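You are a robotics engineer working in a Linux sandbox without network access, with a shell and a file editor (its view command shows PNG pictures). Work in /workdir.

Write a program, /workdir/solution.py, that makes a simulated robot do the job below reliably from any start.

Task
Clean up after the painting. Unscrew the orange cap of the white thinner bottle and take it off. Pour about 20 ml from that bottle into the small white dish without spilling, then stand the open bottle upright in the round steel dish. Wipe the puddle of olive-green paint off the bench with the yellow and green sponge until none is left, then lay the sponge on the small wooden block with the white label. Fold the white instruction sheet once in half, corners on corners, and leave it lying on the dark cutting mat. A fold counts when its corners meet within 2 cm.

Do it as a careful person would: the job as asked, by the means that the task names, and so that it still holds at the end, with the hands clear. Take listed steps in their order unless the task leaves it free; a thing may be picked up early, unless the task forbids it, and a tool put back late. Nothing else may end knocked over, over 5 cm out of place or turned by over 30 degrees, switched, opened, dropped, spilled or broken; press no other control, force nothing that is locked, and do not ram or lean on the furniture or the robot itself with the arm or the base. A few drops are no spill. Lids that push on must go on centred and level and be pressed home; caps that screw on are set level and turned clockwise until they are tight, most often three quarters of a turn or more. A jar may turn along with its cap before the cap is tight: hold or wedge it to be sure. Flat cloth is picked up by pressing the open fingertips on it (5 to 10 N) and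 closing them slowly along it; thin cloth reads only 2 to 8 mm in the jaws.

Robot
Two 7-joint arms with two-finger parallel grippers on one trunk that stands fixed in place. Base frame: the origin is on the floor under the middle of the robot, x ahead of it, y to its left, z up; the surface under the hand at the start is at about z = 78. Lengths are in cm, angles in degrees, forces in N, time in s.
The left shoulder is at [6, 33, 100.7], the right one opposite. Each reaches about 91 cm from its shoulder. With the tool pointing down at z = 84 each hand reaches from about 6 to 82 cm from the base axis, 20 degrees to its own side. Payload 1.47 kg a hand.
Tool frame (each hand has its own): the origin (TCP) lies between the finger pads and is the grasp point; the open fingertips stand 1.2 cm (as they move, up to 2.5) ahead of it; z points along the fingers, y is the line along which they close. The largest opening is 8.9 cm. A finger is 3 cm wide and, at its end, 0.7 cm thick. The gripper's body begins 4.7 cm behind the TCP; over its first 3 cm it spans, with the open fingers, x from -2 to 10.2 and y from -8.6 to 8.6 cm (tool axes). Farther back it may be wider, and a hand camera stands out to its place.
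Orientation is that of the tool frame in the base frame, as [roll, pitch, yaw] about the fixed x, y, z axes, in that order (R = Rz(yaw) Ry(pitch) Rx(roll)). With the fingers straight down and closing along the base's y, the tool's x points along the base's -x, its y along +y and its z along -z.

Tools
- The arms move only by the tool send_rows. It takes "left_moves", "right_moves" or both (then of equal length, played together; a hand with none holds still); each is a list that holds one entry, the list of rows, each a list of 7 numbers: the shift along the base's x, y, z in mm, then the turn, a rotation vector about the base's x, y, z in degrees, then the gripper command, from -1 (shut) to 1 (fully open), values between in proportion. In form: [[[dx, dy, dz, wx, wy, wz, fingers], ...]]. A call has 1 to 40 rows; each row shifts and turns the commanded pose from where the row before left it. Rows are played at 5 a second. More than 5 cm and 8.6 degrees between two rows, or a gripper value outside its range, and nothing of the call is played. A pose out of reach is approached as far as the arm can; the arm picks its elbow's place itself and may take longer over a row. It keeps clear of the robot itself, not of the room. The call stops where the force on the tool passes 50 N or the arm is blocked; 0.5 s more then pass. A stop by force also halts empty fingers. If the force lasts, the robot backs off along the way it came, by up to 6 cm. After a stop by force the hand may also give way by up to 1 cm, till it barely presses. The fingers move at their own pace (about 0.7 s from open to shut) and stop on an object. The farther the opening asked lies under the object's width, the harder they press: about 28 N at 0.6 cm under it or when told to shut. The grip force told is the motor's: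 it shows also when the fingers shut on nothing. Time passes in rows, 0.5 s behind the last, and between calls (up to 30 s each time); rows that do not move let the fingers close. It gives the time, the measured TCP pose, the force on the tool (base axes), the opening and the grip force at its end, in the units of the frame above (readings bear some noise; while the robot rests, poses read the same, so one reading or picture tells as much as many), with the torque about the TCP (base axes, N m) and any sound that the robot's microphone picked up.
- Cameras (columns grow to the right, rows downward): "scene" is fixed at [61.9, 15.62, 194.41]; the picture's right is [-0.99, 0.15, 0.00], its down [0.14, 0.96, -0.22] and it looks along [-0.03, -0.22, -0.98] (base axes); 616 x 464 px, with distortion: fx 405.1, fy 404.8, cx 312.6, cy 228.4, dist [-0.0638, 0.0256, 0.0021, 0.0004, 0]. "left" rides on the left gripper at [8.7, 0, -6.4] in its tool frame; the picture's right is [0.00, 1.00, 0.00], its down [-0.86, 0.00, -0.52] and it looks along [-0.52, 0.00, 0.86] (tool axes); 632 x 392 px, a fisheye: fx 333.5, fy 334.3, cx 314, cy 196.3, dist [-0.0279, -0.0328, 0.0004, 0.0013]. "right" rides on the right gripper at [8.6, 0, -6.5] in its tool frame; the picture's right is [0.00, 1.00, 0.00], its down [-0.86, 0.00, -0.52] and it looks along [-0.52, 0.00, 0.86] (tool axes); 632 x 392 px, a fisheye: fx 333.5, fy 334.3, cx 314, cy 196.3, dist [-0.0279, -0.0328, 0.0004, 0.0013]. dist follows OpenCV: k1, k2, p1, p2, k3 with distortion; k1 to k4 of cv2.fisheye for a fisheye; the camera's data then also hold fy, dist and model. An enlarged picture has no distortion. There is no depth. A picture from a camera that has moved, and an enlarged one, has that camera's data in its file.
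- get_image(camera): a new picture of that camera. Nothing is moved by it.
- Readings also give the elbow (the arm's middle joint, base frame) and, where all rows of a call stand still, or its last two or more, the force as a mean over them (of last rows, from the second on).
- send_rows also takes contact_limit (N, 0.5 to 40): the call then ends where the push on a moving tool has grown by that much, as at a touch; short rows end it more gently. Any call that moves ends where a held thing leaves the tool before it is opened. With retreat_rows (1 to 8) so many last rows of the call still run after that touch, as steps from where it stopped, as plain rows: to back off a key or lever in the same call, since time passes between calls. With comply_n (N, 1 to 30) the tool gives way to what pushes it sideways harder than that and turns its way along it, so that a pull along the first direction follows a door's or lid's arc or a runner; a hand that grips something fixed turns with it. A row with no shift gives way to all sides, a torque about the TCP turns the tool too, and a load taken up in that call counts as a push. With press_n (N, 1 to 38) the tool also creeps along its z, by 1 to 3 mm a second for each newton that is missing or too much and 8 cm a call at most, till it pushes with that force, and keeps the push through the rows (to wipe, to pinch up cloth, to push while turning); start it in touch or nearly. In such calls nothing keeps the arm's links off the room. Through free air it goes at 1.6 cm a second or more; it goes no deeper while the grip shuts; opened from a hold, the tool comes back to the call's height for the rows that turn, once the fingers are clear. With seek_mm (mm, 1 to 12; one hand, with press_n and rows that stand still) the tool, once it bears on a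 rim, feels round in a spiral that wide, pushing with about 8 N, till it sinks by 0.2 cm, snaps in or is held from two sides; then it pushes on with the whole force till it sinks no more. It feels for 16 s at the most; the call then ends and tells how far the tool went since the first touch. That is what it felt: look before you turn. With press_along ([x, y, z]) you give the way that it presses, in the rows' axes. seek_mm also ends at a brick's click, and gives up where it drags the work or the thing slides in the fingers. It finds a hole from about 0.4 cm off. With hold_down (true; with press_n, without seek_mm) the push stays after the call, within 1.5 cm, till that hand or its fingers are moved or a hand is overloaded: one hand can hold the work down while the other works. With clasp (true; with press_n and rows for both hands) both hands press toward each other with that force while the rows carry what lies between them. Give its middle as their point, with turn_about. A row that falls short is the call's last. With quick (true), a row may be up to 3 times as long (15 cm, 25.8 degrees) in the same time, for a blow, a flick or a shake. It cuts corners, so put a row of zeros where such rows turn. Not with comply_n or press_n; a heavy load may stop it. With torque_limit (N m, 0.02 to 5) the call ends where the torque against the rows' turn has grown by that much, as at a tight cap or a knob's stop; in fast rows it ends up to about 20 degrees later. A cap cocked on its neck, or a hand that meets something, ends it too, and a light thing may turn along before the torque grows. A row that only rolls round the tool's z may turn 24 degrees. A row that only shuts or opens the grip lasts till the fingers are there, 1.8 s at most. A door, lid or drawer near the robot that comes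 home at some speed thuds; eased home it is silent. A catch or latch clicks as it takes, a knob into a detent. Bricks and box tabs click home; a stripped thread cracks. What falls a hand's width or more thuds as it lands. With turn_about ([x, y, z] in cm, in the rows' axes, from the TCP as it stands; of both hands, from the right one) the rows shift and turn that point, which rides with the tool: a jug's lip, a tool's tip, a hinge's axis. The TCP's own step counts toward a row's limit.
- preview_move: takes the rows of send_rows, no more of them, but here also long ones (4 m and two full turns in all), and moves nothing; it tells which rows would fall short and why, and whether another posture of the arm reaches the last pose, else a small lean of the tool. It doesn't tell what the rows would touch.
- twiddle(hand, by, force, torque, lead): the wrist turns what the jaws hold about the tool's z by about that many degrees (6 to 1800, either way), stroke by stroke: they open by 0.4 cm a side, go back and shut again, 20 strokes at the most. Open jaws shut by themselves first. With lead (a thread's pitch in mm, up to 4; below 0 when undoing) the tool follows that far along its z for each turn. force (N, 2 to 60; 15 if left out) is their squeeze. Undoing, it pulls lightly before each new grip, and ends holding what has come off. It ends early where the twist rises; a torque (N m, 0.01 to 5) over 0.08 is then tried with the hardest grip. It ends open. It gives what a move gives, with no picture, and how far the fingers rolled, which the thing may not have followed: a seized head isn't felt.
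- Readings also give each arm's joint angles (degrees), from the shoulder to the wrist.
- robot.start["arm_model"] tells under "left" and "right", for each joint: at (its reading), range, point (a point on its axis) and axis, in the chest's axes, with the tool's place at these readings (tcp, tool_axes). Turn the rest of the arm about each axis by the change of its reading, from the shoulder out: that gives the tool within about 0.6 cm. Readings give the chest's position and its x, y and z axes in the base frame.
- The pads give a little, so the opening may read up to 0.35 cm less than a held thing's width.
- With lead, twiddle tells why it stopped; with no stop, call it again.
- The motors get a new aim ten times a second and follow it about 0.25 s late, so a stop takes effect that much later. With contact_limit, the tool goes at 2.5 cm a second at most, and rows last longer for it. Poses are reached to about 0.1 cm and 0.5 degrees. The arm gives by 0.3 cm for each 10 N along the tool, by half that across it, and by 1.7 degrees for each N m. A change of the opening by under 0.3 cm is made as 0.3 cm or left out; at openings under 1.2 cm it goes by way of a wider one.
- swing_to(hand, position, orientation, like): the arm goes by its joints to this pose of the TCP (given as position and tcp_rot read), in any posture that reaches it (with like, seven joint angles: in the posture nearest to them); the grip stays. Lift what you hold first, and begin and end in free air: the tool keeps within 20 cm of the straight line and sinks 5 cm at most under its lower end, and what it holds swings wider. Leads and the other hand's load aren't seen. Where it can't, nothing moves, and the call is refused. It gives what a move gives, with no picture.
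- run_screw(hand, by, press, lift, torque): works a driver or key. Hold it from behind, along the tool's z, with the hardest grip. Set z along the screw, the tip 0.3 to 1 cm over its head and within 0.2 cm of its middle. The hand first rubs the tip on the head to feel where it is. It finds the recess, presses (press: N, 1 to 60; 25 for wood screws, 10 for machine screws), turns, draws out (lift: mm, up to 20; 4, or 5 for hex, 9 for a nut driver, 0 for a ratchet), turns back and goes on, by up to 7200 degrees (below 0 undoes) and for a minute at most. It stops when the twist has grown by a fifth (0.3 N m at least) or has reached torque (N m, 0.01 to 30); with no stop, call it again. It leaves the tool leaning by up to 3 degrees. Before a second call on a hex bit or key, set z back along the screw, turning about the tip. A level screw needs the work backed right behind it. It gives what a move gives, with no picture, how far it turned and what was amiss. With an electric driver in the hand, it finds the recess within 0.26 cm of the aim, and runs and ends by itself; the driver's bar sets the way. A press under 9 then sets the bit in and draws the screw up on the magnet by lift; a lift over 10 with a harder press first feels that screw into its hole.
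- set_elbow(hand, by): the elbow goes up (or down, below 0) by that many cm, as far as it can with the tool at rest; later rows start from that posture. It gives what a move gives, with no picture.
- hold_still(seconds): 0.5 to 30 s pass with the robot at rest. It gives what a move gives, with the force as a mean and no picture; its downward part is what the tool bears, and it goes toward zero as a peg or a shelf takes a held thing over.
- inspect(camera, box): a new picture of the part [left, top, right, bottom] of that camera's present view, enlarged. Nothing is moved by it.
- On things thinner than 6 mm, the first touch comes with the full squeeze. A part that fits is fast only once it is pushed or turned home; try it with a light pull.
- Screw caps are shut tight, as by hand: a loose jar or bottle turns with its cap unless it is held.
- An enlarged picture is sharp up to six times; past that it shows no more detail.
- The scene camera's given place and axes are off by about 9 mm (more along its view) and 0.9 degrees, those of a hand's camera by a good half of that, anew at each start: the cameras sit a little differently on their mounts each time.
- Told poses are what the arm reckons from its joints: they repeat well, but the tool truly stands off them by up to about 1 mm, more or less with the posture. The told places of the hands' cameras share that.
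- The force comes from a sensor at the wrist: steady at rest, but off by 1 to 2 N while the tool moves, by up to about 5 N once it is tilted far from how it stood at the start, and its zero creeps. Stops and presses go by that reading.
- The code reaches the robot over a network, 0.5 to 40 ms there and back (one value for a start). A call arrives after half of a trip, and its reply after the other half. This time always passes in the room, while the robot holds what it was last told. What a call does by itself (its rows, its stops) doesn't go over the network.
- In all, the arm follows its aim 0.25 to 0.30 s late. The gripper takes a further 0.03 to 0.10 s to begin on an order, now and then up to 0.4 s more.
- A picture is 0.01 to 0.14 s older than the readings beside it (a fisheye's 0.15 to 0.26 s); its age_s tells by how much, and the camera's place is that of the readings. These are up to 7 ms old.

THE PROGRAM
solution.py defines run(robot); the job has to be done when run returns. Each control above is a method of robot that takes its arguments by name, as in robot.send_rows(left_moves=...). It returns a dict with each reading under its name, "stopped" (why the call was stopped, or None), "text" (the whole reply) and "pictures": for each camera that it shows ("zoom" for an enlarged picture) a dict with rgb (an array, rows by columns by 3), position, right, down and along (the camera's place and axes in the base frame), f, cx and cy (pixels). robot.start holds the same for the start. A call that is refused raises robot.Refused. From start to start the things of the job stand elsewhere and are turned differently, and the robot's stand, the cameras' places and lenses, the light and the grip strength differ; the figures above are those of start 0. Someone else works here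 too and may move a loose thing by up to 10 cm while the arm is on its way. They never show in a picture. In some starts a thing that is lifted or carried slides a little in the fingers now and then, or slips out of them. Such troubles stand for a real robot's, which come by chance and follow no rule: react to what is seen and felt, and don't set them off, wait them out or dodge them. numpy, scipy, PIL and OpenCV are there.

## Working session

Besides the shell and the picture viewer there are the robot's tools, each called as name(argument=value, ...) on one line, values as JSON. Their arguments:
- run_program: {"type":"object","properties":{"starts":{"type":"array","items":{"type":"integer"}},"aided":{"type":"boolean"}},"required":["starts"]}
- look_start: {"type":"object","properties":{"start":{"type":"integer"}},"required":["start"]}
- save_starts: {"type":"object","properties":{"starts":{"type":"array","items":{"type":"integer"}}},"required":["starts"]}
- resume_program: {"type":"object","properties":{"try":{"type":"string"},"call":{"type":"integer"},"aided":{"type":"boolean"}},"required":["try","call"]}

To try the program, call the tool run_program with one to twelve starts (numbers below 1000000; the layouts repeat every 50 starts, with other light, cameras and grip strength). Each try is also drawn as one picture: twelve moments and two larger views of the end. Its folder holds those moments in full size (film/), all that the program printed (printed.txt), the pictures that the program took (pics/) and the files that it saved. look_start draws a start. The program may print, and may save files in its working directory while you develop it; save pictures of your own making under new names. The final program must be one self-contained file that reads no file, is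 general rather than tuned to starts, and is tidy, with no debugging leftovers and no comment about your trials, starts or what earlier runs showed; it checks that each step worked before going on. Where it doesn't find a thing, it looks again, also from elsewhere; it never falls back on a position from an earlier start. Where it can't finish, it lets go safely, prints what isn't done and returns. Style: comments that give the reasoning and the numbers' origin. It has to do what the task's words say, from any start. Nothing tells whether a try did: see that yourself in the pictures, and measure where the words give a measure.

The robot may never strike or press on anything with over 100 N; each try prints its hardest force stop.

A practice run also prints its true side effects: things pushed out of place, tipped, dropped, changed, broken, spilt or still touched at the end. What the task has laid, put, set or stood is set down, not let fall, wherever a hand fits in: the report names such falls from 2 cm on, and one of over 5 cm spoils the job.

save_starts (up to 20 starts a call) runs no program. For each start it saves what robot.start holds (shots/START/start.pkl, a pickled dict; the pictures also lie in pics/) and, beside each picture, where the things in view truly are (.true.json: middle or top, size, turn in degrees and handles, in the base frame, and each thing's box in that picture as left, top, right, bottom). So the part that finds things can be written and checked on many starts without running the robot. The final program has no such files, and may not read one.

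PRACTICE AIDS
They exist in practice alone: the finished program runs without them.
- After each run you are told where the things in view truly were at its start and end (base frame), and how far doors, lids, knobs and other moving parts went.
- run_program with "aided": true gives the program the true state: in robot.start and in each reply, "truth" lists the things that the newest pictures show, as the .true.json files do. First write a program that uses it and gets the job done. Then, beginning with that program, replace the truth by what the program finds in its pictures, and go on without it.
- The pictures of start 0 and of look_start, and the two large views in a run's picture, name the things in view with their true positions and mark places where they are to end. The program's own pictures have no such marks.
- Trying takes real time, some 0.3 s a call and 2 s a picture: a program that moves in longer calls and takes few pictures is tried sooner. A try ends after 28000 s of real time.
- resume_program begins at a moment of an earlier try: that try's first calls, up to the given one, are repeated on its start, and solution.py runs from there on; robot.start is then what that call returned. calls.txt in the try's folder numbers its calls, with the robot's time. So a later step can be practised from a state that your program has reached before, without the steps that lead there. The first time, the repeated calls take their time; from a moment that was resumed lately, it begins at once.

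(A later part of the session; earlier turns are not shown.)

```bash
cd /workdir; cat src/h_job.py | sed -n 270,530p
```

```text
            self.mouth = right.rot.T @ (found[0] - right.pos), right.rot.T @ found[1]
        return found is not None

    def follow_mouth(self, view=None):
        if not self.see_mouth(view) and not self.see_mouth():
            raise Trouble("the bottle's open mouth isn't in sight")

    def holding(self, mouth, way, tilt):
        """The right hand's pose that has the bottle's mouth there, tilted that far toward an azimuth."""
        tipped = np.degrees(np.arctan2(-self.mouth[1][2, 0], self.mouth[1][0, 0]))
        rot = pointing(way, 90 - tilt - tipped)
        return mouth - rot @ self.mouth[0], rot

    def pouring(self, tilt, lift=0.0, aside=0.0):
        """The pose that pours into the dish at that tilt."""
        right, dish = self.right, at(self.room.poses[DISH], 0)
        # The wrist, 27 cm behind the lip as the hand comes in level, has to stay 35 cm from the shoulder.
        span = apart(dish, right.shoulder)
        way = right.outward(dish) + np.degrees(np.arccos(np.clip((span ** 2 + 27 ** 2 - 35 ** 2) / (54 * span), -1, 1)))
        sin, cos = np.sin(np.radians(tilt)), np.cos(np.radians(tilt))
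        # The stream leaves the lip a little forward, so the lip stays 0.4 cm short of the middle.
        lip = dish - 0.4 * heading(way) + aside * heading(way + 90)
        under = self.room.highest(lip - np.outer(range(4, 13), heading(way)), 3, [DISH])
        lip[2] = max(84.0, max(under, 79.8) + 1 + BOTTLE_HEIGHT * cos + 1.2 * sin) + lift
        return self.holding(lip + MOUTH * (Z * sin - heading(way) * cos), way, tilt), way

    def go_to_dish(self):
        """Brings the bottle, still too upright to run, over the dish as it stands now."""
        right = self.right
        for _ in range(4):
            before = self.room.poses[DISH]
            for aside, lift in (9, 4), (-9, 4), (12, 14), (-12, 14):  # beside it, or the bottle would hide it
                right.travel(*self.pouring(45, lift, aside)[0], step=2.5, turn=5)
                if self.room.refind(DISH, [right.look()]):
                    break
            else:
                raise Trouble("the white dish is no longer where it was")
            if apart(before, self.room.poses[DISH]) < 3:
                break
        right.travel(*self.pouring(45, lift=2)[0], step=2.5, turn=5)

    def pour(self):
        """Pours, tilts back, reads the level once it has settled, and tops up if need be."""
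        right = self.right
        self.place_of(DISH)
        self.follow_mouth()
        right.travel(MEETING, pointing(APPROACH, 45), turn=5)
        self.go_to_dish()
        tilt = 66.0
        try:
            empty = self.tilt_to(tilt)
            for _ in range(4):
                tilt = self.let_run(tilt, empty)
                ml = poured(self.tilt_to(tilt - 9, wait=3), empty)
                print('  settled', ml)  #DEV
                if ml > DOSE - 2.7:
                    break
        finally:
            if right.carrying:
                right.path([self.pouring(t)[0] for t in (tilt - 10, 60, 45)] + [self.pouring(45, lift=6)[0]],
                           step=2, turn=4)
        if abs(ml - DOSE) > DOSE / 4:
            raise Trouble(f"the dish holds {ml:.0f} ml")

    def let_run(self, tilt, empty):
        """Tilts on, led by the level in the dish, till the dose is nearly in. Returns the last tilt."""
        levels, times = [], []
        while tilt < 110:
            levels.append(max([poured(self.tilt_to(tilt), empty)] + levels))
            times.append(self.right.state["time_s"])
            flow = np.ptp(levels[-3:]) / max(np.ptp(times[-3:]), 1)
            print('  tilt', round(tilt, 1), round(levels[-1], 1), round(flow, 2), times[-1])  #DEV
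            if levels[-1] + 2.2 * max(flow, 1.2) > DOSE:  # 1.5 s to stop it, and half of a step's time
                break
            # A degree gives about 4 ml. The tilt keeps growing: once the stream stalls, it starts with a gulp.
            tilt += 0.5 if levels[-1] > 0 else 1 if tilt > 77 else 3
        return tilt

    def tilt_to(self, tilt, wait=0.0):
        """Tilts the bottle over the dish, lets it run, and gives the tint of the dish's wall."""
        right = self.right
        for _ in range(3):
            pose, way = self.pouring(tilt)
            right.move(*pose, step=1.5, turn=2)
            right.arrive(*pose)
            time.sleep(wait)
            view = right.zoom(at(self.room.poses[DISH], DISH.top), 4.8)
            self.log.append((tilt, way, view.picture, right.mount, right.tone, self.room.poses[DISH], self.mouth, right.pos, right.rot, right.state['time_s']))  #DEV
            self.follow_mouth(view)
            rim = find_rim(view, self.room.poses[DISH])
            if rim is not None and apart(rim, self.room.poses[DISH]) < 0.5:
                self.room.poses[DISH] = at(rim, 0)
                return wall_tint(view, rim, way)
            print('  RIM', rim)  #DEV
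            right.path([self.pouring(60)[0], self.pouring(45, lift=2)[0]], step=2, turn=6)
            self.go_to_dish()
        raise Trouble("the white dish isn't seen under the bottle")

    def stand_bottle(self):
        """The left hand takes the open bottle by its neck and stands it in the steel dish."""
        left, right = self.left, self.right
        self.place_of(STEEL)
        mouth = MEETING + 6.1 * Z
        right.travel(MEETING, pointing(APPROACH, 45), step=2.5, turn=5)
        right.travel(*self.holding(mouth, APPROACH, 0), turn=5)
        self.follow_mouth()
        right.move(*self.holding(mouth, APPROACH, 0), step=1)
        left.opening = 4.5
        left.travel(mouth + 6 * Z, pointing(APPROACH))
        left.move(mouth + Z, step=1.5)  # the fingertips then cover the neck's 1.5 cm
        if not left.hold(0, 2.05):
            raise Trouble("the left hand doesn't get hold of the neck")
        right.release(OPEN)
        right.shift(-7 * heading(APPROACH), step=2)
        right.travel(np.array([42.0, -25.0, 108.0]), pointing(APPROACH))
        right.park()
        z = 79.4 + BOTTLE_HEIGHT + 1  # the dish's floor is raised by 1.4 cm
        for _ in range(4):
            pose = self.room.poses[STEEL]
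            camera = left.outward(pose) - 30
            # The hanging bottle hides what is under it, so the dish is first brought under the camera.
            left.travel(at(pose, z + 5) - 8 * heading(camera), pointing(camera), step=2.5, turn=6)
            seen = self.spot(left, STEEL)
            if apart(seen, pose) > 2:
                continue
            left.move(at(seen, z + 5), step=2)
            if self.set_down(left, seen, z, 5):
                break
        else:
            raise Trouble("the bottle can't be stood in the steel dish")
        self.room.poses[BOTTLE] = at(seen, 0)
        mouth = at(seen, z - 1)
        if find_mouth(left.zoom(mouth, 3.5), mouth, pointing(camera, 90)) is None:
            raise Trouble("the bottle doesn't stand upright in the steel dish")
        left.park()

    # ---- the paint

    def take_sponge(self):
        """Ends with the sponge in the right hand; the left one fetches it if need be."""
        def take(hand):
            # Across its narrow side, squeezed by a quarter: a harder grip pops it out.
            return self.take(hand, SPONGE, 81.3, OPEN, 4.4, 4.6, lambda pose: [pose[2], pose[2] + 180])

        left, right = self.left, self.right
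        for _ in range(3):
            if take(right):
                del self.room.poses[SPONGE]
                right.shift(Z * 5.5, step=1.5)
                return
            right.park()
            if not take(left):
                break
            self.put_on_bench(left, SPONGE, 81.8, OPEN, 6.5, range(0, 360, 15), self.between_hands(SPONGE))
        raise Trouble("the sponge is out of reach")

    def paint_left(self, middle):
        """The places where the left camera sees paint, on a grid round the puddle's middle."""
        left = self.left
        left.travel(*vantage(middle, 40, pointing(left.outward(middle), 23)))  # from straight above, past the bottle
        view = left.zoom(middle, 15)
        left.park()
        plan = Plan(view, middle, 13, BENCH, 0.0625)
        redness, warmth, _ = (plan.draw(tint) for tint in view.tints)
        bench = plan.seen.copy()
        sight = plan.points - view.position
        for shape in self.room.poses:  # a thing hides the bench behind it as well
            for z in np.linspace(BENCH, self.room.taken[shape][3], 7):
                bench &= self.room.gaps(shape, view.position + sight * ((z - view.position[2]) / sight[..., 2:])) > 0.6
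        bench &= (plan.points - at(self.room.poses[SHEET], 0)) @ heading(wrap(self.room.poses[SHEET][2], 180)) < -14  # short of the mat
        self.log.append(('paint', plan.rgb, redness, warmth, bench))  #DEV
        paint = bench & (redness < np.median(redness[bench]) - 0.075) & (warmth > 0.3)
        paint = ndimage.binary_opening(paint, np.ones((2, 2)))
        return plan.points[::4, ::4], paint.reshape(len(paint) // 4, 4, -1, 4).mean((1, 3))

    def wiping_room(self, grid, camera):
        """Where the sponge's middle may go, with the hand turned that way."""
        points = grid[::2, ::2, None]
        outline = oblong(9.4, 6.6, 0, 0.5)[::3] @ matrix(Z * camera).T
        outline = np.vstack([outline, (outline + np.roll(outline, 1, 0)) / 2])
        hand = hand_points(Z * 3.5, pointing(camera), 4.6)
        room = np.minimum(self.room.clearance(points + outline) - 0.5, self.room.clearance(points + hand) - 1.2)
        room = np.minimum(room, self.room.gaps(SHEET, points + outline).min(-1) - 1.0)
        return cv2.resize(room, grid.shape[1::-1]) > 0

    def wipe(self):
        right, room = self.right, self.room
        if room.puddle is None:
            room.find_puddle(self.look_around())
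        if room.puddle is None:
            raise Trouble("no puddle was found")
        middle = room.puddle.mean(0)
        self.take_sponge()
        aside = at(middle - 22 * Y, 87.5)
        self.carry(right, aside, right.rot, 4.0, SPONGE)
        for round_ in range(12):
            grid, paint = self.paint_left(middle)
            print('  paint', round_, round(paint.sum() / 16, 3), right.state['time_s'])  #DEV
            if round_ == 0:
                # The paint may have drawn together; the faint film that it leaves is wiped as well.
                paint = np.maximum(paint, np.linalg.norm(grid[:, :, None] - room.puddle, axis=-1).min(-1) < 0.4)
            if paint.sum() == 0:
                return
            rooms = {camera: self.wiping_room(grid, camera) for camera in range(-90, 181, 30)}
            camera, allowed, stops = plan_wipe(paint, rooms, (-1) ** round_)
            print('  plan', camera, [grid[stop][:2] for stop in stops])  #DEV
            if not stops:
                break
            rot = pointing(camera)
            right.travel(aside, rot)
            for stop in stops:
                self.rub(grid[stop], grid[allowed], rot, 2.5 if round_ == 0 else 1.5)
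            right.travel(aside, rot, step=2.5)
        raise Trouble(f"about {paint.sum() / 16:.1f} square cm of paint are left")

    def rub(self, spot, allowed, rot, radius):
        """Lands the sponge on the paint, which soaks up the bulk, and then wipes in slow rounds:
        a straight or fast stroke would only push beads of paint ahead of it."""
        right = self.right
        right.path([(at(spot, 87.0), rot), (at(spot, 82.6), rot)], step=2.5)
        if not right.touch(2.5, limit=2):
            raise Trouble("the sponge doesn't meet the bench")
        wanted = [spot + heading(angle) * radius * min(angle / 270, 1, (720 - angle) / 90) for angle in range(45, 721, 45)]
        way = [allowed[np.argmin(np.linalg.norm(allowed - point, axis=1))] for point in wanted]
        right.path([(at(point, right.pos[2]), rot) for point in way], step=0.7, press_n=4)
        right.move(at(right.pos, 87.0), step=1.5)

    def lay_sponge(self):
        right = self.right
        self.left.park()
        if not right.carrying:
            self.take_sponge()
        z = 81.8 + BLOCK.top - BENCH
        for _ in range(4):
            pose = self.place_of(BLOCK)
            label = at(pose, 0) - 5 * heading(pose[2])
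            rot = self.roomiest(right, at(pose, z), [pose[2], pose[2] + 180], OPEN, [BLOCK])
            # The sponge hides what is under it, so the label is first brought under the camera.
            right.rise(88)
            right.travel(at(label - 4 * rot[:, 0], 96), rot, step=2.5, turn=6)
            seen = self.spot(right, BLOCK)
            if apart(seen, pose) > 2 or abs(wrap(seen[2] - pose[2])) > 15:
                continue
            right.move(at(seen, z + 5), step=2)
            if self.set_down(right, seen, z, OPEN):
                break
        else:
            raise Trouble("the sponge can't be laid on the block")
        view = right.look()
        lying = SPONGE.raised(BLOCK.top - BENCH).matches([view], seen, 4)
        print('  lying', lying[:1], seen)  #DEV
        if not lying or lying[0][1] < FOUND or apart(lying[0][0], seen) > 2.5:
            raise Trouble("the sponge doesn't lie on the block")
        self.room.poses[SPONGE], self.room.taken[SPONGE] = lying[0][0], (*ROOM_TAKEN[SPONGE][:3], 83.0)
        right.park()
```

```bash
cd /workdir; cat src/a_geom.py src/b_view.py src/c_hand.py
```

```text
import time
from functools import cached_property
from itertools import product

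import cv2
import numpy as np
from scipy import ndimage
from scipy.optimize import least_squares, minimize
from scipy.spatial.transform import Rotation

X, Y, Z = np.eye(3)


class Trouble(Exception):
    """A step can't be finished; the text says why."""


class Slipped(Trouble):
    """A carried thing has left the fingers of a hand."""

    def __init__(self, hand):
        super().__init__(f"it slipped out of the {hand.side} hand")
        self.hand = hand


# ------------------------------------------------------------------ geometry

def heading(degrees):
    """The level unit vector with that azimuth."""
    return np.array([np.cos(np.radians(degrees)), np.sin(np.radians(degrees)), 0.0])


def azimuth(vector):
    return float(np.degrees(np.arctan2(vector[1], vector[0])))


def wrap(degrees, period=360):
    return (degrees + period / 2) % period - period / 2


def at(point, z):
    """The point's x and y at height z."""
    return np.array([point[0], point[1], z], float)


def apart(a, b):
    """The level distance of two points."""
    return float(np.hypot(a[0] - b[0], a[1] - b[1]))


def ramp(value, low, high):
    """0 at `low`, 1 at `high`, and level beyond them."""
    return np.clip((value - low) / (high - low), 0, 1)


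def matrix(turn):
    """The matrix of a rotation vector in degrees."""
    return Rotation.from_rotvec(np.radians(turn)).as_matrix()


def turn_of(rot):
    return np.degrees(Rotation.from_matrix(rot).as_rotvec())


def pointing(camera, lean=0.0, toward=None):
    """The tool pointing down with its camera on the side of azimuth `camera`, then leant so
    that the fingers point `lean` degrees off the vertical toward an azimuth (the camera's)."""
    tilt = np.cross(heading(camera if toward is None else toward), Z) * lean
    return matrix(tilt) @ matrix(Z * camera) @ np.diag([1.0, -1.0, -1.0])


def tilt_and_camera(rot):
    """Undoes `pointing`: the lean as a rotation vector, and the camera's azimuth."""
    axis = np.cross(-Z, rot[:, 2])
    size = np.linalg.norm(axis)
    tilt = axis / max(size, 1e-9) * np.degrees(np.arctan2(size, -rot[2, 2]))
    return tilt, azimuth(matrix(-tilt) @ rot[:, 0])


def tip_ahead(width):
    """How far the fingertips stand ahead of the TCP: they swing forward as they close."""
    return float(np.interp(width, [0, 5, 7, 7.7, 8.36, 8.9], [2.6, 2.35, 1.95, 1.75, 1.52, 1.3]))


def vantage(target, distance, rot):
    """The pose from which a hand's camera sees the target at that distance, 23 degrees off the
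    fingers' line: a little above the picture's middle, where the fingers don't hide it."""
    sight = rot @ np.array([-np.sin(np.radians(23)), 0, np.cos(np.radians(23))])
    return target - sight * distance - rot @ np.array([8.7, 0, -6.4]), rot
from a_geom import *


# ------------------------------------------------------------------- cameras

# The bench's wood as log(red/green), log(blue/green) and log(green), for a camera with no cast.
WOOD = np.array([0.33, -0.41, 4.5])


class View:
    """A picture with its camera. `mount` corrects the camera's told place: a shift (cm) and a
    turn (degrees), both in the camera's own axes. `tone` is how that camera shows the bench."""

    def __init__(self, picture, mount=np.zeros(6), tone=WOOD):
        self.picture, self.tone = picture, tone
        self.rgb = np.ascontiguousarray(picture["rgb"], np.uint8)
        told = np.array([picture["right"], picture["down"], picture["along"]], float).T
        self.position = np.array(picture["position"], float) + told @ mount[:3]
        self.axes = told @ matrix(mount[3:])
        self.f = picture["f"]
        self.scale = np.array([picture["f"], picture.get("fy", picture["f"])])
        self.middle = np.array([picture["cx"], picture["cy"]])
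        self.fisheye = picture["dist"] if picture.get("model") == "fisheye" else None

    def bend(self, angle):
        k = self.fisheye
        return angle * (1 + k[0] * angle ** 2 + k[1] * angle ** 4 + k[2] * angle ** 6 + k[3] * angle ** 8)

    def project(self, points):
        """Pixels of base-frame points; far outside the picture where the lens doesn't see them."""
        local = (np.asarray(points, float) - self.position) @ self.axes
        off = np.hypot(local[..., 0], local[..., 1]) + 1e-9
        angle = np.arctan2(off, local[..., 2])
        seen = angle < 1.1
        angle = np.minimum(angle, 1.1)
        radius = np.where(seen, np.tan(angle) if self.fisheye is None else self.bend(angle), 9.0)
        return local[..., :2] * (radius / off)[..., None] * self.scale + self.middle

    def rays(self, pixels):
        flat = (np.asarray(pixels, float) - self.middle) / self.scale
        radius = np.hypot(flat[..., 0], flat[..., 1]) + 1e-9
        if self.fisheye is None:
            angle = np.arctan(radius)
        else:
            table = np.linspace(0, 1.25, 500)
            angle = np.interp(radius, self.bend(table), table)
        local = np.concatenate([flat * (np.sin(angle) / radius)[..., None], np.cos(angle)[..., None]], -1)
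        return local @ self.axes.T

    def on_level(self, pixels, z):
        """Where the pixels' rays meet the level z."""
        rays = self.rays(pixels)
        return self.position + rays * ((z - self.position[2]) / rays[..., 2])[..., None]

    def sample(self, image, points):
        """The image's values at a two-dimensional array of base-frame points."""
        pixels = self.project(points).astype(np.float32)
        return cv2.remap(image, pixels[..., 0], pixels[..., 1], cv2.INTER_LINEAR)

    def colours(self, points):  #DEV
        return self.sample(self.rgb, points)  #DEV

    @cached_property
    def usable(self):
        """1 where the picture shows the room, 0 in the lens's black corners and on the fingers."""
        dark = (cv2.blur(self.rgb, (5, 5)).max(-1) < 45).astype(np.uint8)
        if self.fisheye is None:
            return np.ones(dark.shape, np.float32)
        _, labels = cv2.connectedComponents(cv2.morphologyEx(dark, cv2.MORPH_OPEN, np.ones((7, 7))))
        rim = np.unique(np.r_[labels[-1], labels[:, 0], labels[:, -1]])
        return 1 - cv2.dilate(np.isin(labels, rim[rim > 0]).astype(np.float32), np.ones((7, 7)))

    @cached_property
    def logs(self):
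        red, green, blue = np.moveaxis(np.log(cv2.GaussianBlur(self.rgb.astype(np.float32), (0, 0), 0.8) + 4), -1, 0)
        return np.dstack([red - green, blue - green, green])

    @cached_property
    def tints(self):
        """Redness, warmth and light, free of the camera's cast and gain. Shade and glare move a
        colour along the line from wood to grey; redness is measured across that line."""
        red, blue, light = np.moveaxis((self.logs - self.tone + WOOD).astype(np.float32), -1, 0)
        return red + 0.55 * blue, red - blue, light - WOOD[2].astype(np.float32)
import sys  #DEV
from a_geom import *
from b_view import *


# --------------------------------------------------------------------- hands

OPEN = 8.9
CLEAR = 98.0  # at this height the fingers pass 4 cm over the bottle, the tallest thing on the bench


class Hand:
    """One arm with its gripper and camera. Both hands share `state`, the newest readings."""

    def __init__(self, robot, state, side):
        self.robot, self.state, self.side = robot, state, side
        self.sign = 1 if side == "left" else -1
        self.shoulder = np.array([6.0, 33.0 * self.sign, 100.7])
        self.opening = OPEN
        self.carrying = False
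        self.held_width = 0.0
        self.mount, self.tone = np.zeros(6), WOOD
        self.first_sight = View(state["pictures"][side]), self.pos, self.rot

    def call(self, name, **arguments):
        reply = getattr(self.robot, name)(**arguments)
        self.state.update(reply)
        self.state.setdefault('trace', []).append((name, self.side, self.state['time_s'], self.pos, self.rot, self.reading('joint angles'), self.reading('elbow'), (self.width, float(self.reading('gripper_force'))), self.reading('force'), reply.get('stopped'), sys._getframe(1).f_code.co_name))  #DEV
        if self.carrying and ("left the" in (reply.get("stopped") or "") or not self.presses(self.held_width, 0.9)):
            self.carrying = False
            print('  SLIP', self.side, reply["stopped"], self.pos, self.state["time_s"], self.width, self.reading("gripper_force"))  #DEV
            raise Slipped(self)
        return reply

    def reading(self, name):
        return np.array(self.state[f"{self.side}_{name}"], float)

    @property
    def pos(self):
        return self.reading("position")

    @property
    def rot(self):
        return Rotation.from_euler("xyz", self.reading("tcp_rot"), degrees=True).as_matrix()

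    @property
    def width(self):
        return float(self.reading("gripper_width"))

    def outward(self, point):
        """The azimuth from the shoulder to the point."""
        return azimuth(np.asarray(point) - self.shoulder)

    def reaches(self, point, limit=67.0):
        """Pointing down, the tool gets 71 cm from the shoulder; the rest is margin."""
        return apart(point, self.shoulder) <= limit

    def moves(self, rows):
        """Rows of six numbers as send_rows takes them, with the jaws' command added."""
        jaw = float(np.clip(2 * self.opening / OPEN - 1, -1, 1))
        return {f"{self.side}_moves": [[[*map(float, row), jaw] for row in rows]]}

    def send(self, rows, **options):
        """Plays rows of six numbers; returns why they were stopped, or None."""
        for first in range(0, len(rows), 40):
            stopped = self.call("send_rows", **self.moves(rows[first:first + 40]), **options)["stopped"]
            if stopped:
                print('  STOP', self.side, stopped[15:110])  #DEV
                return stopped
        return None

    def path(self, poses, step=3.5, turn=8.0, **options):
        """Straight lines through (position, orientation) poses, `step` cm and `turn` degrees a row."""
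        pos, rot, rows = self.pos, self.rot, []
        for next_pos, next_rot in poses:
            shift, swing = next_pos - pos, turn_of(next_rot @ rot.T)
            count = int(max(np.linalg.norm(shift) / step, np.linalg.norm(swing) / turn)) + 1
            rows += [[*(10 * shift / count), *(swing / count)]] * count
            pos, rot = next_pos, next_rot
        return self.send(rows, **options)

    def move(self, pos, rot=None, **options):
        return self.path([(pos, self.rot if rot is None else rot)], **options)

    def shift(self, by, **options):
        return self.move(self.pos + by, **options)

    def travel(self, pos, rot, step=3.5, turn=8.0):
        """A straight move that turns the way round that the last joint allows: its stop lies
        where the camera faces the arm's own shoulder, so the camera never passes that side."""
        start = self.pos
        (tilt0, camera0), (tilt1, camera1) = tilt_and_camera(self.rot), tilt_and_camera(rot)
        by_joint = self.outward(start) + self.sign * self.reading("joint angles")[6]
        camera0 = by_joint + wrap(camera0 - by_joint)
        camera1 = self.outward(pos) + wrap(camera1 - self.outward(pos))
        count = int(max(np.linalg.norm(pos - start) / step,
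                        np.hypot(camera1 - camera0, np.linalg.norm(tilt1 - tilt0)) / turn) * 1.03) + 1
        poses = [(start + (pos - start) * part,
                  matrix(tilt0 + (tilt1 - tilt0) * part) @ pointing(camera0 + (camera1 - camera0) * part))
                 for part in np.linspace(0, 1, count + 1)[1:]]
        self.path(poses, step=step, turn=turn)
        self.arrive(pos, rot)

    def arrive(self, pos, rot):
        """Checks that a pose in free air was reached, and makes up a shortfall once."""
        for last in (False, True):
            if np.linalg.norm(self.pos - pos) < 0.5 and np.linalg.norm(turn_of(rot @ self.rot.T)) < 2:
                return
            print('  SHORT', self.side, self.pos - pos, turn_of(rot @ self.rot.T), self.reading("joint angles"))  #DEV
            if last:
                raise Trouble(f"the {self.side} hand can't get to {np.round(pos)}")
            self.move(pos, rot, step=2.0)

    def rise(self, z, **options):
        if self.pos[2] < z - 0.5:
            self.move(at(self.pos, z), **options)

    def grip(self, opening, rows=1, **options):
        """Drives the jaws to that opening and returns the one they came to."""
        self.opening = opening
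        self.send([np.zeros(6)] * rows, **options)
        return self.width

    def presses(self, width, slack):
        """Whether the jaws press on something of about that width."""
        return abs(self.width - width) < slack and self.reading("gripper_force") > 1.5

    def hold(self, opening, width):
        """Closes on a thing of that width; true if the jaws then have it."""
        self.held_width = self.grip(opening)
        self.carrying = self.presses(width, 0.5)
        print('  hold', self.side, self.width, self.reading("gripper_force"))  #DEV
        return self.carrying

    def release(self, opening):
        self.carrying = False
        self.grip(opening)

    def touch(self, depth, limit=3.0):
        """Sinks by up to `depth`; true if it met something."""
        return "force" in (self.shift(-Z * depth, step=0.4, contact_limit=limit) or "")

    def picture(self, name, **arguments):
        # A picture is up to 0.26 s old: without a pause it shows the arm still settling.
        time.sleep(0.4)
        pictures = self.call(name, camera=self.side, **arguments)["pictures"]
        return View(pictures.get("zoom") or pictures[self.side], self.mount, self.tone)

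    def look(self):
        return self.picture("get_image")

    def zoom(self, point, radius):
        """An enlarged picture of what lies within `radius` cm of a point."""
        first, first_pos, first_rot = self.first_sight
        point = first_pos + first_rot @ self.rot.T @ (point - self.pos)
        height, width = first.rgb.shape[:2]
        half = min(np.arctan(radius / np.linalg.norm(point - first.position)) * first.f, height / 2)
        u, v = np.clip(first.project(point), half, [width - half, height - half])
        return self.picture("inspect", box=[int(u - half), int(v - half), int(u + half), int(v + half)])

    def park(self):
        """Out to its own side, clear of the other arm's work and high above the bench."""
        self.rise(CLEAR)
        home = np.array([34.0, 50.0 * self.sign, 108.0])
        if self.reading("joint angles")[5] < 0:
            # The wrist has gone over to its other side, where it has little range: swing it back.
            print('  UNFLIP', self.side, self.reading("joint angles"))  #DEV
            self.rise(108)
            self.call("swing_to", hand=self.side, position=[40.0, 35.0 * self.sign, 115.0],
                      orientation=[180.0, 0.0, 0.0], like=[0, -10, 0, 110, 0, 90, 0])
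        self.travel(home, pointing(0))


def shift_both(left, right, by):
    """Both hands go the same way together, half a cm a row."""
    count = min(int(np.linalg.norm(by) / 0.5) + 1, 40)
    rows = [np.r_[10 * by / count, 0, 0, 0]] * count
    left.call("send_rows", **left.moves(rows), **right.moves(rows))
```

```bash
cd /workdir; cat src/d_calib.py src/e_find.py
```

```text
from a_geom import *
from b_view import *

BENCH = 78.0


class Plan:
    """A picture redrawn as a map of the level z, `cell` cm a pixel; rows go along x, columns along y."""

    def __init__(self, view, middle, half, z, cell):
        half = np.broadcast_to(half, 2)
        self.origin, self.cell, self.z = np.asarray(middle[:2]) - half, cell, z
        rows, columns = np.mgrid[:int(2 * half[0] / cell), :int(2 * half[1] / cell)]
        self.points = self.place(rows, columns)
        self.pixels = view.project(self.points).astype(np.float32)
        self.rgb = self.draw(view.rgb)
        self.seen = self.draw(view.usable) > 0.99

    def draw(self, image):
        return cv2.remap(image, self.pixels[..., 0], self.pixels[..., 1], cv2.INTER_LINEAR)

    def place(self, row, column):
        return np.stack(np.broadcast_arrays(self.origin[0] + row * self.cell,
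                                            self.origin[1] + column * self.cell, self.z), -1)


def texture(plan):
    """The fine pattern of a map, free of shading."""
    grey = np.log(plan.rgb.astype(np.float32).sum(-1) + 30)
    return np.clip(cv2.GaussianBlur(grey, (0, 0), 1.0) - cv2.GaussianBlur(grey, (0, 0), 5), -0.08, 0.08)


def peak(score):
    """The row and column of an array's maximum, to a fraction of a pixel; None on its border."""
    row, column = np.unravel_index(np.argmax(score), score.shape)
    if not (0 < row < score.shape[0] - 1 and 0 < column < score.shape[1] - 1):
        return None
    lines = score[row - 1:row + 2, column], score[row, column - 1:column + 2]
    return np.array([row, column]) + [(a - c) / (2 * (a - 2 * b + c) - 1e-9) for a, b, c in lines]


def shared_marks(first, second, patch=14, search=22):
    """Pairs of places at which two maps show the same mark on the bench."""
    (a, pattern_a, bare_a), (b, pattern_b, bare_b) = first, second
    both = cv2.erode((bare_a & bare_b).astype(np.uint8), np.ones((2 * patch + 1,) * 2), borderValue=0)
    reach = patch + search
    both[:reach], both[-reach:], both[:, :reach], both[:, -reach:] = 0, 0, 0, 0
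    corners = cv2.goodFeaturesToTrack(pattern_a, 120, 0.001, 12, mask=both, blockSize=15)
    for column, row in [] if corners is None else corners[:, 0].astype(int):
        score = cv2.matchTemplate(pattern_b[row - reach:row + reach + 1, column - reach:column + reach + 1],
                                  pattern_a[row - patch:row + patch + 1, column - patch:column + patch + 1],
                                  cv2.TM_CCOEFF_NORMED)
        best = peak(score)
        if best is None or score.max() < 0.6:
            continue
        # Wood grain matches itself all along its run: only a peak that stands alone is a mark.
        rows, columns = np.indices(score.shape)
        if score[np.hypot(rows - best[0], columns - best[1]) > 5].max() < score.max() - 0.06:
            yield a.place(row, column), b.place(row + best[0] - search, column + best[1] - search)


def calibrate(shots):
    """Finds how the two hand cameras truly sit on their mounts. `shots` are (side, view) with the
    hands turned different ways; with the right mounts, all put a mark at the same place."""
    maps = []
    for _, view in shots:
        plan = Plan(view, (50, 0), (32, 64), BENCH, 0.125)
        red, green, blue = np.moveaxis(cv2.blur(plan.rgb, (9, 9)).astype(float), -1, 0)
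        near = np.linalg.norm(plan.points - view.position, axis=-1) < 62
        maps.append((plan, texture(plan), plan.seen & near & (red + green > 2.5 * blue)))
    groups = []
    for i in range(len(shots)):
        for j in range(i):
            pairs = np.array(list(shared_marks(maps[i], maps[j])))
            if len(pairs):
                groups.append([(shots[k][0], shots[k][1], shots[k][1].project(pairs[:, n]))
                               for n, k in enumerate((i, j))])

    def misses(mounts):
        mount = {"left": mounts[:6], "right": mounts[6:]}
        places = [[View(view.picture, mount[side]).on_level(pixels, BENCH) for side, view, pixels in group]
                  for group in groups]
        return np.concatenate([(a - b)[:, :2] for a, b in places])

    mounts = np.zeros(12)
    if not groups:
        raise Trouble("the cameras see no marks on the bench")
    # The mounts are off by about half a cm and half a degree: a weak pull toward zero.
    for scale in (0.6, 0.25, 0.08):
        mounts = least_squares(lambda m: np.r_[misses(m).ravel(), 0.1 * m], mounts,
                               loss="cauchy", f_scale=scale).x
    miss = np.linalg.norm(misses(mounts), axis=1)
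    print('  calib', len(miss), (miss < 0.2).sum(), np.median(miss).round(3), mounts)  #DEV
    return {"left": mounts[:6], "right": mounts[6:]}
from d_calib import *


# -------------------------------------------------------------- finding things

# Each test gives 0 to 1 for every pixel. Redness reads about 0.3 on the cap, 0.11 on the bench,
# 0.05 on the block, 0 on white and steel, -0.25 on paint and -0.65 on the sponge's green side;
# warmth about 0.73 on wood, 0.2 on steel and 0.1 on white; light 0 on wood and 0.85 on paper.

def orange(redness, warmth, light):
    return ramp(redness, 0.14, 0.25)


def grey(redness, warmth, light):
    return ramp(warmth, 0.58, 0.32) * ramp(redness, -0.2, -0.1)


def white(redness, warmth, light):
    return grey(redness, warmth, light) * ramp(light, -0.6, -0.15)


def paper(redness, warmth, light):
    return ramp(warmth, 0.45, 0.2) * ramp(light, 0.2, 0.65)


def green(redness, warmth, light):
    return ramp(redness, -0.28, -0.48)


def olive(redness, warmth, light):
    return ramp(redness, 0.0, -0.16) * ramp(warmth, 0.15, 0.35)


def tan(redness, warmth, light):
    return ramp(redness, 0.12, 0.04) * ramp(redness, -0.15, -0.05) * ramp(warmth, 0.3, 0.45)


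def wood(redness, warmth, light):
    return ramp(np.abs(redness - 0.1), 0.12, 0.08) * ramp(warmth, 0.25, 0.4) * ramp(light, -1.2, -0.9)


def circle(radius, z):
    return np.array([at(radius * heading(angle), z) for angle in range(0, 360, 10)])


def oblong(length, width, z, corner=0.01):
    """A rectangle with rounded corners, its length along x."""
    ring = circle(corner, z)
    return ring + np.sign(circle(1, 0) + [1e-6, 1e-6, 0]) * [length / 2 - corner, width / 2 - corner, 0]


class Shape:
    """A convex thing as its level outlines, the top one first, and the test for its colour.
    A pose is (x, y, turn); `period` is the turn that leaves it the same, 0 if it is round."""

    def __init__(self, name, colour, outlines, period=0):
        self.name, self.colour, self.outlines, self.period = name, colour, outlines, period
        self.top = outlines[0][0, 2]
        self.radius = np.hypot(*outlines[0][:, :2].T).max()

    def raised(self, by):
        return Shape(self.name, self.colour, [outline + by * Z for outline in self.outlines], self.period)

    def placed(self, pose, points=None):
        points = np.concatenate(self.outlines) if points is None else points
        return points @ matrix(Z * pose[2]).T + at(pose, 0)

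    def silhouette(self, pose, view, count=64):
        """Points along its outline as the camera sees it, on the level of its top, and their normals."""
        rays = self.placed(pose) - view.position
        flat = view.position + rays * ((self.top - view.position[2]) / rays[:, 2])[:, None]
        hull = flat[cv2.convexHull(flat[:, :2].astype(np.float32), returnPoints=False)[:, 0]]
        hull = np.roll(hull, -np.argmax(hull @ heading(pose[2] + 33)), 0)
        hull = np.vstack([hull, hull[:1]])
        run = np.r_[0, np.cumsum(np.linalg.norm(np.diff(hull, axis=0), axis=1))]
        ring = np.stack([np.interp(np.linspace(0, run[-1], count + 1), run, column) for column in hull.T], -1)
        normals = np.cross(np.diff(ring, axis=0), Z)
        return (ring[1:] + ring[:-1]) / 2, normals / np.linalg.norm(normals, axis=1)[:, None]

    def contrast(self, pose, view, image):
        """How much more it has its colour just inside the outline than just outside, and the
        share of the outline that is in sight."""
        edge, normals = self.silhouette(pose, view)
        gaps = np.array([0.06, 0.15, 0.3, 0.5])[:, None, None]
        inside, outside = (view.sample(image, edge + side * gaps * normals) for side in (-1, 1))
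        seen = inside[..., 1] * outside[..., 1]
        return (seen * (inside[..., 0] - outside[..., 0])).sum() / (seen.sum() + 1), seen.mean()

    def images(self, views):
        return [np.dstack([self.colour(*view.tints), view.usable]).astype(np.float32) for view in views]

    def guesses(self, views, images, middle, half, count):
        """The best matches of its top face on the map that the views make together."""
        cell = 0.25
        rows, columns = np.mgrid[:int(2 * half[0] / cell), :int(2 * half[1] / cell)]
        points = np.dstack([middle[0] - half[0] + rows * cell, middle[1] - half[1] + columns * cell,
                            np.full(rows.shape, self.top)])
        total = np.zeros(rows.shape + (2,), np.float32)
        for view, image in zip(views, images):
            weight = (30 / np.linalg.norm(points - view.position, axis=-1)) ** 2
            total += view.sample(image * image[..., 1:], points) * weight[..., None]
        level = np.where(total[..., 1] > 0.05, total[..., 0] / (total[..., 1] + 1e-6), 0.3).astype(np.float32)
        size = int((self.radius + 1.5) / cell)
        turns = np.arange(0, max(self.period, 1), 10 if self.radius < 10 else 3)
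        scores = []
        for turn in turns:
            face = np.zeros((2 * size + 1,) * 2, np.uint8)
            corners = self.placed((0, 0, turn), self.outlines[0])[:, 1::-1] / cell + size
            cv2.fillPoly(face, [np.round(corners * 16).astype(np.int32)], 1, shift=4)
            border = cv2.dilate(face, cv2.getStructuringElement(cv2.MORPH_ELLIPSE, (9, 9))) - face
            scores.append(cv2.filter2D(level, -1, face / face.sum() - border / border.sum()))
        best, turn = np.max(scores, 0), turns[np.argmax(scores, 0)]
        peaks = np.argwhere((best == ndimage.maximum_filter(best, 13)) & (best > max(0.15, 0.5 * best.max())))
        peaks = sorted(map(tuple, peaks), key=lambda index: -best[index])[:count]
        return [np.r_[points[index][:2], turn[index]] for index in peaks]

    def fit(self, views, images, pose):
        """The pose near a guess that fits the views best, and its contrast. Near views count more."""
        weights = [self.contrast(pose, view, image)[1] for view, image in zip(views, images)]
        used = [(view, image, weight / np.sum((at(pose, self.top) - view.position) ** 2))
                for view, image, weight in zip(views, images, weights) if weight > 0.55]
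        used = sorted(used, key=lambda entry: -entry[2])[:5]
        if not used:
            return pose, 0.0
        steps = np.diag([0.3, 0.3, 20 / self.radius])[:3 if self.period else 2]

        def cost(change):
            return -np.average([self.contrast(pose + change @ steps, view, image)[0] for view, image, _ in used],
                               weights=[weight for *_, weight in used])

        result = minimize(cost, np.zeros(len(steps)), method="Nelder-Mead", options={
            "initial_simplex": np.vstack([np.zeros(len(steps)), np.eye(len(steps))]), "xatol": 0.04, "fatol": 1})
        return pose + result.x @ steps, -result.fun

    def matches(self, views, middle, half, count=4):
        """Its likely poses within `half` of a middle, with their contrasts, the best first."""
        images = self.images(views)
        half = np.broadcast_to(half, 2) + self.radius
        found = [self.fit(views, images, pose) for pose in self.guesses(views, images, middle, half, count)]
        return sorted(found, key=lambda match: -match[1])


# Sizes and heights in cm, as measured on the things.
CAP = Shape("cap", orange, [circle(1.27, 89.9), circle(1.3, 88.5)])
LOOSE_CAP = Shape("loose cap", orange, [circle(1.27, 79.45), circle(1.3, BENCH)])
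DISH = Shape("white dish", white, [circle(3.38, 80.25), circle(2.4, BENCH)])
STEEL = Shape("steel dish", grey, [circle(5.45, 82.15)])
SPONGE = Shape("sponge", green, [oblong(9.3, 6.3, 81.2, 0.8), oblong(9.3, 6.3, 80.6, 0.8)], 180)
LABEL = Shape("block's label", white, [oblong(7.0, 2.8, 79.75)], 180)
BLOCK = Shape("block", tan, [oblong(14.0, 10.0, 79.75)], 180)
SHEET = Shape("sheet", paper, [oblong(29.7, 21.0, 78.2)], 180)


def tone_of(views):
    """How a camera shows the bench: the median of its wood-coloured pixels."""
    logs = np.concatenate([view.logs[view.usable > 0][::7] for view in views])
    return np.median(logs[(logs[:, 0] > 0.15) & (logs[:, 1] < -0.2)], axis=0)
```

```bash
cd /workdir; cat src/f_room.py src/g_liquid.py; cat devmain.py; cat tmp/dev_solution.py; cat tmp/ed.py
```

```text
from e_find import *
from c_hand import *


# ---------------------------------------------------------- what stands where

FOUND = 0.22  # the least outline contrast that counts as the thing; a clear view gives about 0.6

# What each thing takes up: half length, half width, corner radius and top.
BOTTLE = "the open bottle"
ROOM_TAKEN = {BOTTLE: (0, 0, 2.2, 91.0), CAP: (0, 0, 2.2, 89.9), LOOSE_CAP: (0, 0, 1.3, 79.5),
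              DISH: (0, 0, 3.4, 80.3), STEEL: (0, 0, 5.5, 82.2), SPONGE: (4.2, 2.7, 0.5, 81.2),
              BLOCK: (7, 5, 0, 79.8), SHEET: (14.85, 10.5, 0, 78.4)}


def hand_points(pos, rot, width):
    """Points on the gripper's outside: fingers, knuckles, body and camera."""
    side, tip = width / 2, tip_ahead(width)
    half = [(x, y, z) for x in (-1.5, 1.5) for y, z in
            ((side, tip), (side + 0.8, tip), (side + 1.5, -2.0), (3.9 + 0.38 * width, -3.5), (6.3 + 0.26 * width, -5.0))]
    half += [(x, y, -7.0) for x in (-3.8, 0, 3.8) for y in (0, 3.0, 6.0)]
    half += [(x, 2.0, z) for x in (7.0, 10.2) for z in (-4.7, -8.0)]
    return pos + np.vstack([half, np.multiply(half, [1, -1, 1])]) @ rot.T


def arm_points(shoulder, pos, rot):
    """Points along the wrist and the lower forearm, which reach about 7 cm round them. The wrist
    is 24.7 cm behind the TCP, and the forearm joins it 7.6 cm off the tool's axis."""
    wrist = pos - 24.7 * rot[:, 2]
    elbow = (shoulder + wrist) / 2 + 15 * Z
    side = np.cross(rot[:, 2], np.cross(elbow - wrist, rot[:, 2]))
    joint = wrist + 7.6 * side / np.linalg.norm(side)
    return np.array([wrist + 9 * rot[:, 2], wrist, joint, joint + 0.2 * (elbow - joint), joint + 0.4 * (elbow - joint)])


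class Room:
    """Where the things are, as last seen, and where the bench is bare."""

    def __init__(self):
        self.poses, self.lookalikes, self.taken = {}, {}, dict(ROOM_TAKEN)
        self.bench = self.bare = self.puddle = None

    def map_bench(self, views):
        plans = [Plan(view, (48, 0), (32, 62), BENCH, 0.5) for view in views]
        votes = sum(plan.seen * plan.draw(wood(*view.tints)) for plan, view in zip(plans, views))
        self.bench = plans[0].points
        bare = votes > 0.5 * sum(plan.seen for plan in plans) + 0.01
        self.bare = ndimage.binary_closing(bare, np.ones((3, 3)))  # closes the joints between planks

    def find_puddle(self, views):
        plans = [Plan(view, (48, 0), (32, 62), BENCH, 0.5) for view in views]
        paint = sum(plan.seen * plan.draw(olive(*view.tints)) for plan, view in zip(plans, views))
        paint = ndimage.binary_opening(paint > 0.5 * sum(plan.seen for plan in plans) + 0.01, np.ones((3, 3)))
        labels, count = ndimage.label(paint)
        self.puddle = self.bench[labels == 1 + np.argmax(np.bincount(labels[paint] - 1))] if count else None

    def learn(self, shape, views, middle=(48, 0), half=(28, 56)):
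        """Searches the views for a thing; true if it is there."""
        matches = (LABEL if shape is BLOCK else shape).matches(views, middle, half)
        others = self.lookalikes.get(shape, [])
        matches = [(pose, score) for pose, score in matches
                   if score > FOUND and all(apart(pose, other) > 4 for other in others)]
        if not matches:
            return False
        pose = matches[0][0]
        if shape is BLOCK:
            # The label lies across one end, 5 cm from the middle; the block's tan tells which end.
            ends = [np.r_[pose[:2] + 5 * heading(pose[2] + side)[:2], pose[2] + side] for side in (-90, 90)]
            images = BLOCK.images(views)
            pose = max(ends, key=lambda end: sum(BLOCK.contrast(end, view, image)[0]
                                                 for view, image in zip(views, images)))
        if shape not in self.poses:
            self.lookalikes[shape] = [other for other, _ in matches[1:] if apart(other, matches[0][0]) > 7]
        self.poses[shape] = pose
        print('  found', shape.name, pose, [round(s, 2) for _, s in matches])  #DEV
        return True

    def refind(self, shape, views):
        """Looks for a thing where it was, then as far round as someone may have moved it."""
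        return any(self.learn(shape, views, self.poses[shape], half) for half in
                   ((7, 17) if shape is BLOCK else (1.5, 12)))

    def gaps(self, shape, points):
        """The level distance of points from a thing's outline; below 0 over it."""
        *half, radius, _ = self.taken[shape]
        pose = self.poses[shape]
        out = np.abs((points - at(pose, 0)) @ matrix(Z * pose[2]))[..., :2] - half
        return np.linalg.norm(np.maximum(out, 0), axis=-1) + np.minimum(out.max(-1), 0) - radius

    def clearance(self, points, without=()):
        """How near a set of points, or each of an array of sets, comes to any thing but those named."""
        nearest = np.inf
        for shape in self.poses:
            if shape not in without:
                gaps, over = self.gaps(shape, points), points[..., 2] - self.taken[shape][3]
                nearest = np.minimum(nearest, np.where(over > 0, np.hypot(np.maximum(gaps, 0), over), gaps).min(-1))
        return nearest

    def highest(self, points, margin, without=()):
        """The highest top within `margin` of the points, seen from above."""
        return max([BENCH] + [self.taken[shape][3] for shape in self.poses
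                              if shape not in without and self.gaps(shape, points).min() < margin])

    def free_spot(self, radius, cost, without=()):
        """The cheapest spot with that much bare bench round it, or else nearly that much."""
        free = self.bare.copy()
        for shape in self.poses:
            gaps = self.gaps(shape, self.bench)
            free = free | (gaps < 1.5) if shape in without else free
        for shape in self.poses:
            if shape not in without:
                free &= self.gaps(shape, self.bench) > 0
        # The floor looks like the bench, so keep behind the line that the things stand on.
        free &= self.bench[..., 0] > min(pose[0] for pose in self.poses.values()) - 2
        room = ndimage.distance_transform_edt(free) * 0.5
        costs = cost(self.bench) + 10 * np.maximum(radius - room, 0) + np.where(room > radius - 1.5, 0, np.inf)
        if not np.isfinite(costs.min()):
            raise Trouble("there is no free place on the bench")
        return self.bench[np.unravel_index(np.argmin(costs), costs.shape)]
from f_room import *


# ------------------------------------------------- the bottle's mouth and the dish

MOUTH = 0.97  # inner radius of the neck


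def find_mouth(view, pos, rot):
    """Fits the open mouth, dark inside its white ring. `pos` is where it is expected, and the x
    of `rot` the bottle's axis; it may have slid and tipped in the plane of x and z, as between
    jaws. Returns its middle and axes, or None if it isn't there."""
    light = cv2.GaussianBlur(view.logs[..., 2], (0, 0), 1.0)
    ring = circle(1, 0)[:, [2, 0, 1]]

    def placed(change):
        return pos + rot @ change[:3], rot @ matrix(Y * change[3])

    def contrast(middles, axes, gaps=(0.02, 0.045)):
        def brightness(radius):
            return view.sample(light, np.atleast_2d(middles)[:, None] + radius * ring @ axes.T)
        return np.mean([np.clip(brightness(MOUTH + gap) - brightness(MOUTH - 2 * gap), -0.2, 0.7).mean(1)
                        for gap in gaps], 0)

    def refine(start):
        fit = minimize(lambda change: -contrast(*placed(change))[0], start, method="Nelder-Mead", options={
            "initial_simplex": np.vstack([start, start + np.diag([0.1, 0.05, 0.05, 2])]), "xatol": 0.01, "fatol": 1})
        print('  mouth', fit.x, round(-fit.fun, 2))  #DEV
        return placed(fit.x) if -fit.fun > 0.2 else None

    shifts = np.mgrid[-1.6:1.61:0.16, -0.2:0.21:0.1, -1.2:1.21:0.06].reshape(3, -1).T
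    tips = np.arange(-15, 16, 5)
    scores = np.array([contrast(pos + shifts @ rot.T, rot @ matrix(Y * tip), [0.05]) for tip in tips])
    tip, shift = np.unravel_index(np.argmax(scores), scores.shape)
    return refine(np.r_[shifts[shift], tips[tip]])


# The dish's inside, measured on enlarged pictures: depth under the rim and radius, in cm.
WALL_DEPTH, WALL_RADIUS = [0.0, 1.66, 1.89], [3.24, 2.75, 2.1]


def volume_at(depth):
    """The ml in the dish when the surface lies that deep under the rim."""
    depths = np.linspace(min(depth, WALL_DEPTH[-1]), WALL_DEPTH[-1], 60)
    return float(np.mean(np.pi * np.interp(depths, WALL_DEPTH, WALL_RADIUS) ** 2) * (depths[-1] - depths[0]))


def find_rim(view, pose):
    """The middle of the dish's rim. Its size in the picture gives its distance, so that the
    thinner's depth is measured against the rim itself."""
    whiteness = view.tints[1]
    rays, radii = circle(1, 0), np.linspace(3.0, 3.75, 76)
    middle = at(pose, DISH.top)
    points = middle + rays[:, None] * radii[:, None]
    rise = np.diff(cv2.blur(view.sample(whiteness, points), (3, 1)), axis=1)
    inside = view.sample(view.usable, points).min(1) > 0.99
    sharp = inside & (rise.max(1) > 0.035)
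    if sharp.sum() < 12:
        return None
    edge = (points[np.arange(len(rays)), rise.argmax(1)] + rays * 0.005)[sharp]
    x, y, radius = least_squares(lambda c: np.hypot(edge[:, 0] - c[0], edge[:, 1] - c[1]) - c[2],
                                 [*middle[:2], DISH.radius], loss="cauchy", f_scale=0.02).x
    return view.position + (np.array([x, y, DISH.top]) - view.position) * DISH.radius / radius


DEPTHS = np.arange(0.12, 2.2, 0.01)  # past the floor's depth they run in across the floor


def wall_tint(view, rim, away):
    """Green over red down the dish's wall, for a fan of directions that the bottle doesn't hide."""
    radii = np.interp(DEPTHS, [*WALL_DEPTH, 2.2], [*WALL_RADIUS, 1.2])
    rays = np.array([heading(away + turn) for turn in range(-110, 111, 4)])
    points = rim + rays[:, None] * radii[:, None] - Z * np.minimum(DEPTHS, WALL_DEPTH[-1])[:, None]
    return np.ma.array(view.sample(-view.logs[..., 0], points), mask=view.sample(view.usable, points) < 0.99)


def poured(tint, empty):
    """The ml in the dish. The thinner is nearly clear, but tints what lies under it by 0.02 to
    0.15 against the empty dish; its edge is where a quarter of the strongest tint sets in."""
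    change = np.ma.median(tint - empty, axis=0).filled(0)
    change = ndimage.median_filter(change - np.median(change[DEPTHS < 0.35]), 7)
    if change.max() < 0.018:
        return 0.0
    dry = np.flatnonzero(change[:np.argmax(change)] < max(change.max() / 4, 0.009))
    return volume_at(DEPTHS[dry[-1]]) if len(dry) else 0.0
import sys,os,re,pickle,traceback,contextlib
sys.path.insert(0,'/workdir')
from dev import *
from i_fold import *
def run(robot,plan):
    start=int(re.search(r'start(\d+)',os.getcwd()).group(1)); t0=time.time(); j=Job(robot); last=''
    with open('log.txt','w',buffering=1) as f, contextlib.redirect_stdout(f):
        try:
            for name in ['survey']+plan.get(start,plan.get(None)).split():
                if name=='fold': Fold(j).run()
                elif name=='fold2':
                    import i_fold; i_fold.ARC=((6,0,3.8),(8.5,0,5.7),(11.3,0,7.3),(14,0,8)); Fold(j).run()
                elif name=='expb':
                    import expb; x=expb.F(j); x.start=start; x.run()
                else: getattr(j,name)()
                last=f"{name} sim {j.left.state['time_s']} real {round(time.time()-t0)}"; print(last)
        except Exception as e:
            traceback.print_exc(file=f); last+=' FAILED '+repr(e)
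    pickle.dump(j.log,open('log.pkl','wb')); pickle.dump(j.left.state['trace'],open('trace.pkl','wb')); print(last)
def whole(robot):
    import j_run
    t0=time.time()
    with open('log.txt','w',buffering=1) as f, contextlib.redirect_stdout(f):
        try: j_run.run(robot)
        except Exception as e: traceback.print_exc(file=f); print('CRASH',repr(e))
    j=j_run.run.job; pickle.dump(j.log,open('log.pkl','wb')); pickle.dump(j.left.state['trace'],open('trace.pkl','wb'))
    print(open('log.txt').read().splitlines()[-1],'real',round(time.time()-t0))
import sys; sys.path.insert(0,'/workdir')
import devmain
def run(robot): devmain.whole(robot)
def sub(path,old,new):
    s=open(path).read()
    assert s.count(old)==1,(path,old,s.count(old))
    open(path,'w').write(s.replace(old,new))
def between(path,a,b,new):
    s=open(path).read(); i=s.index(a); j=s.index(b,i) if b else len(s)
    open(path,'w').write(s[:i]+new+s[j:])
A='src/a_geom.py';V='src/b_view.py';H='src/c_hand.py'; J='src/h_job.py'; F='src/i_fold.py'; R='src/f_room.py'; G='src/g_liquid.py'; N='src/j_run.py'; E_='src/e_find.py'
```

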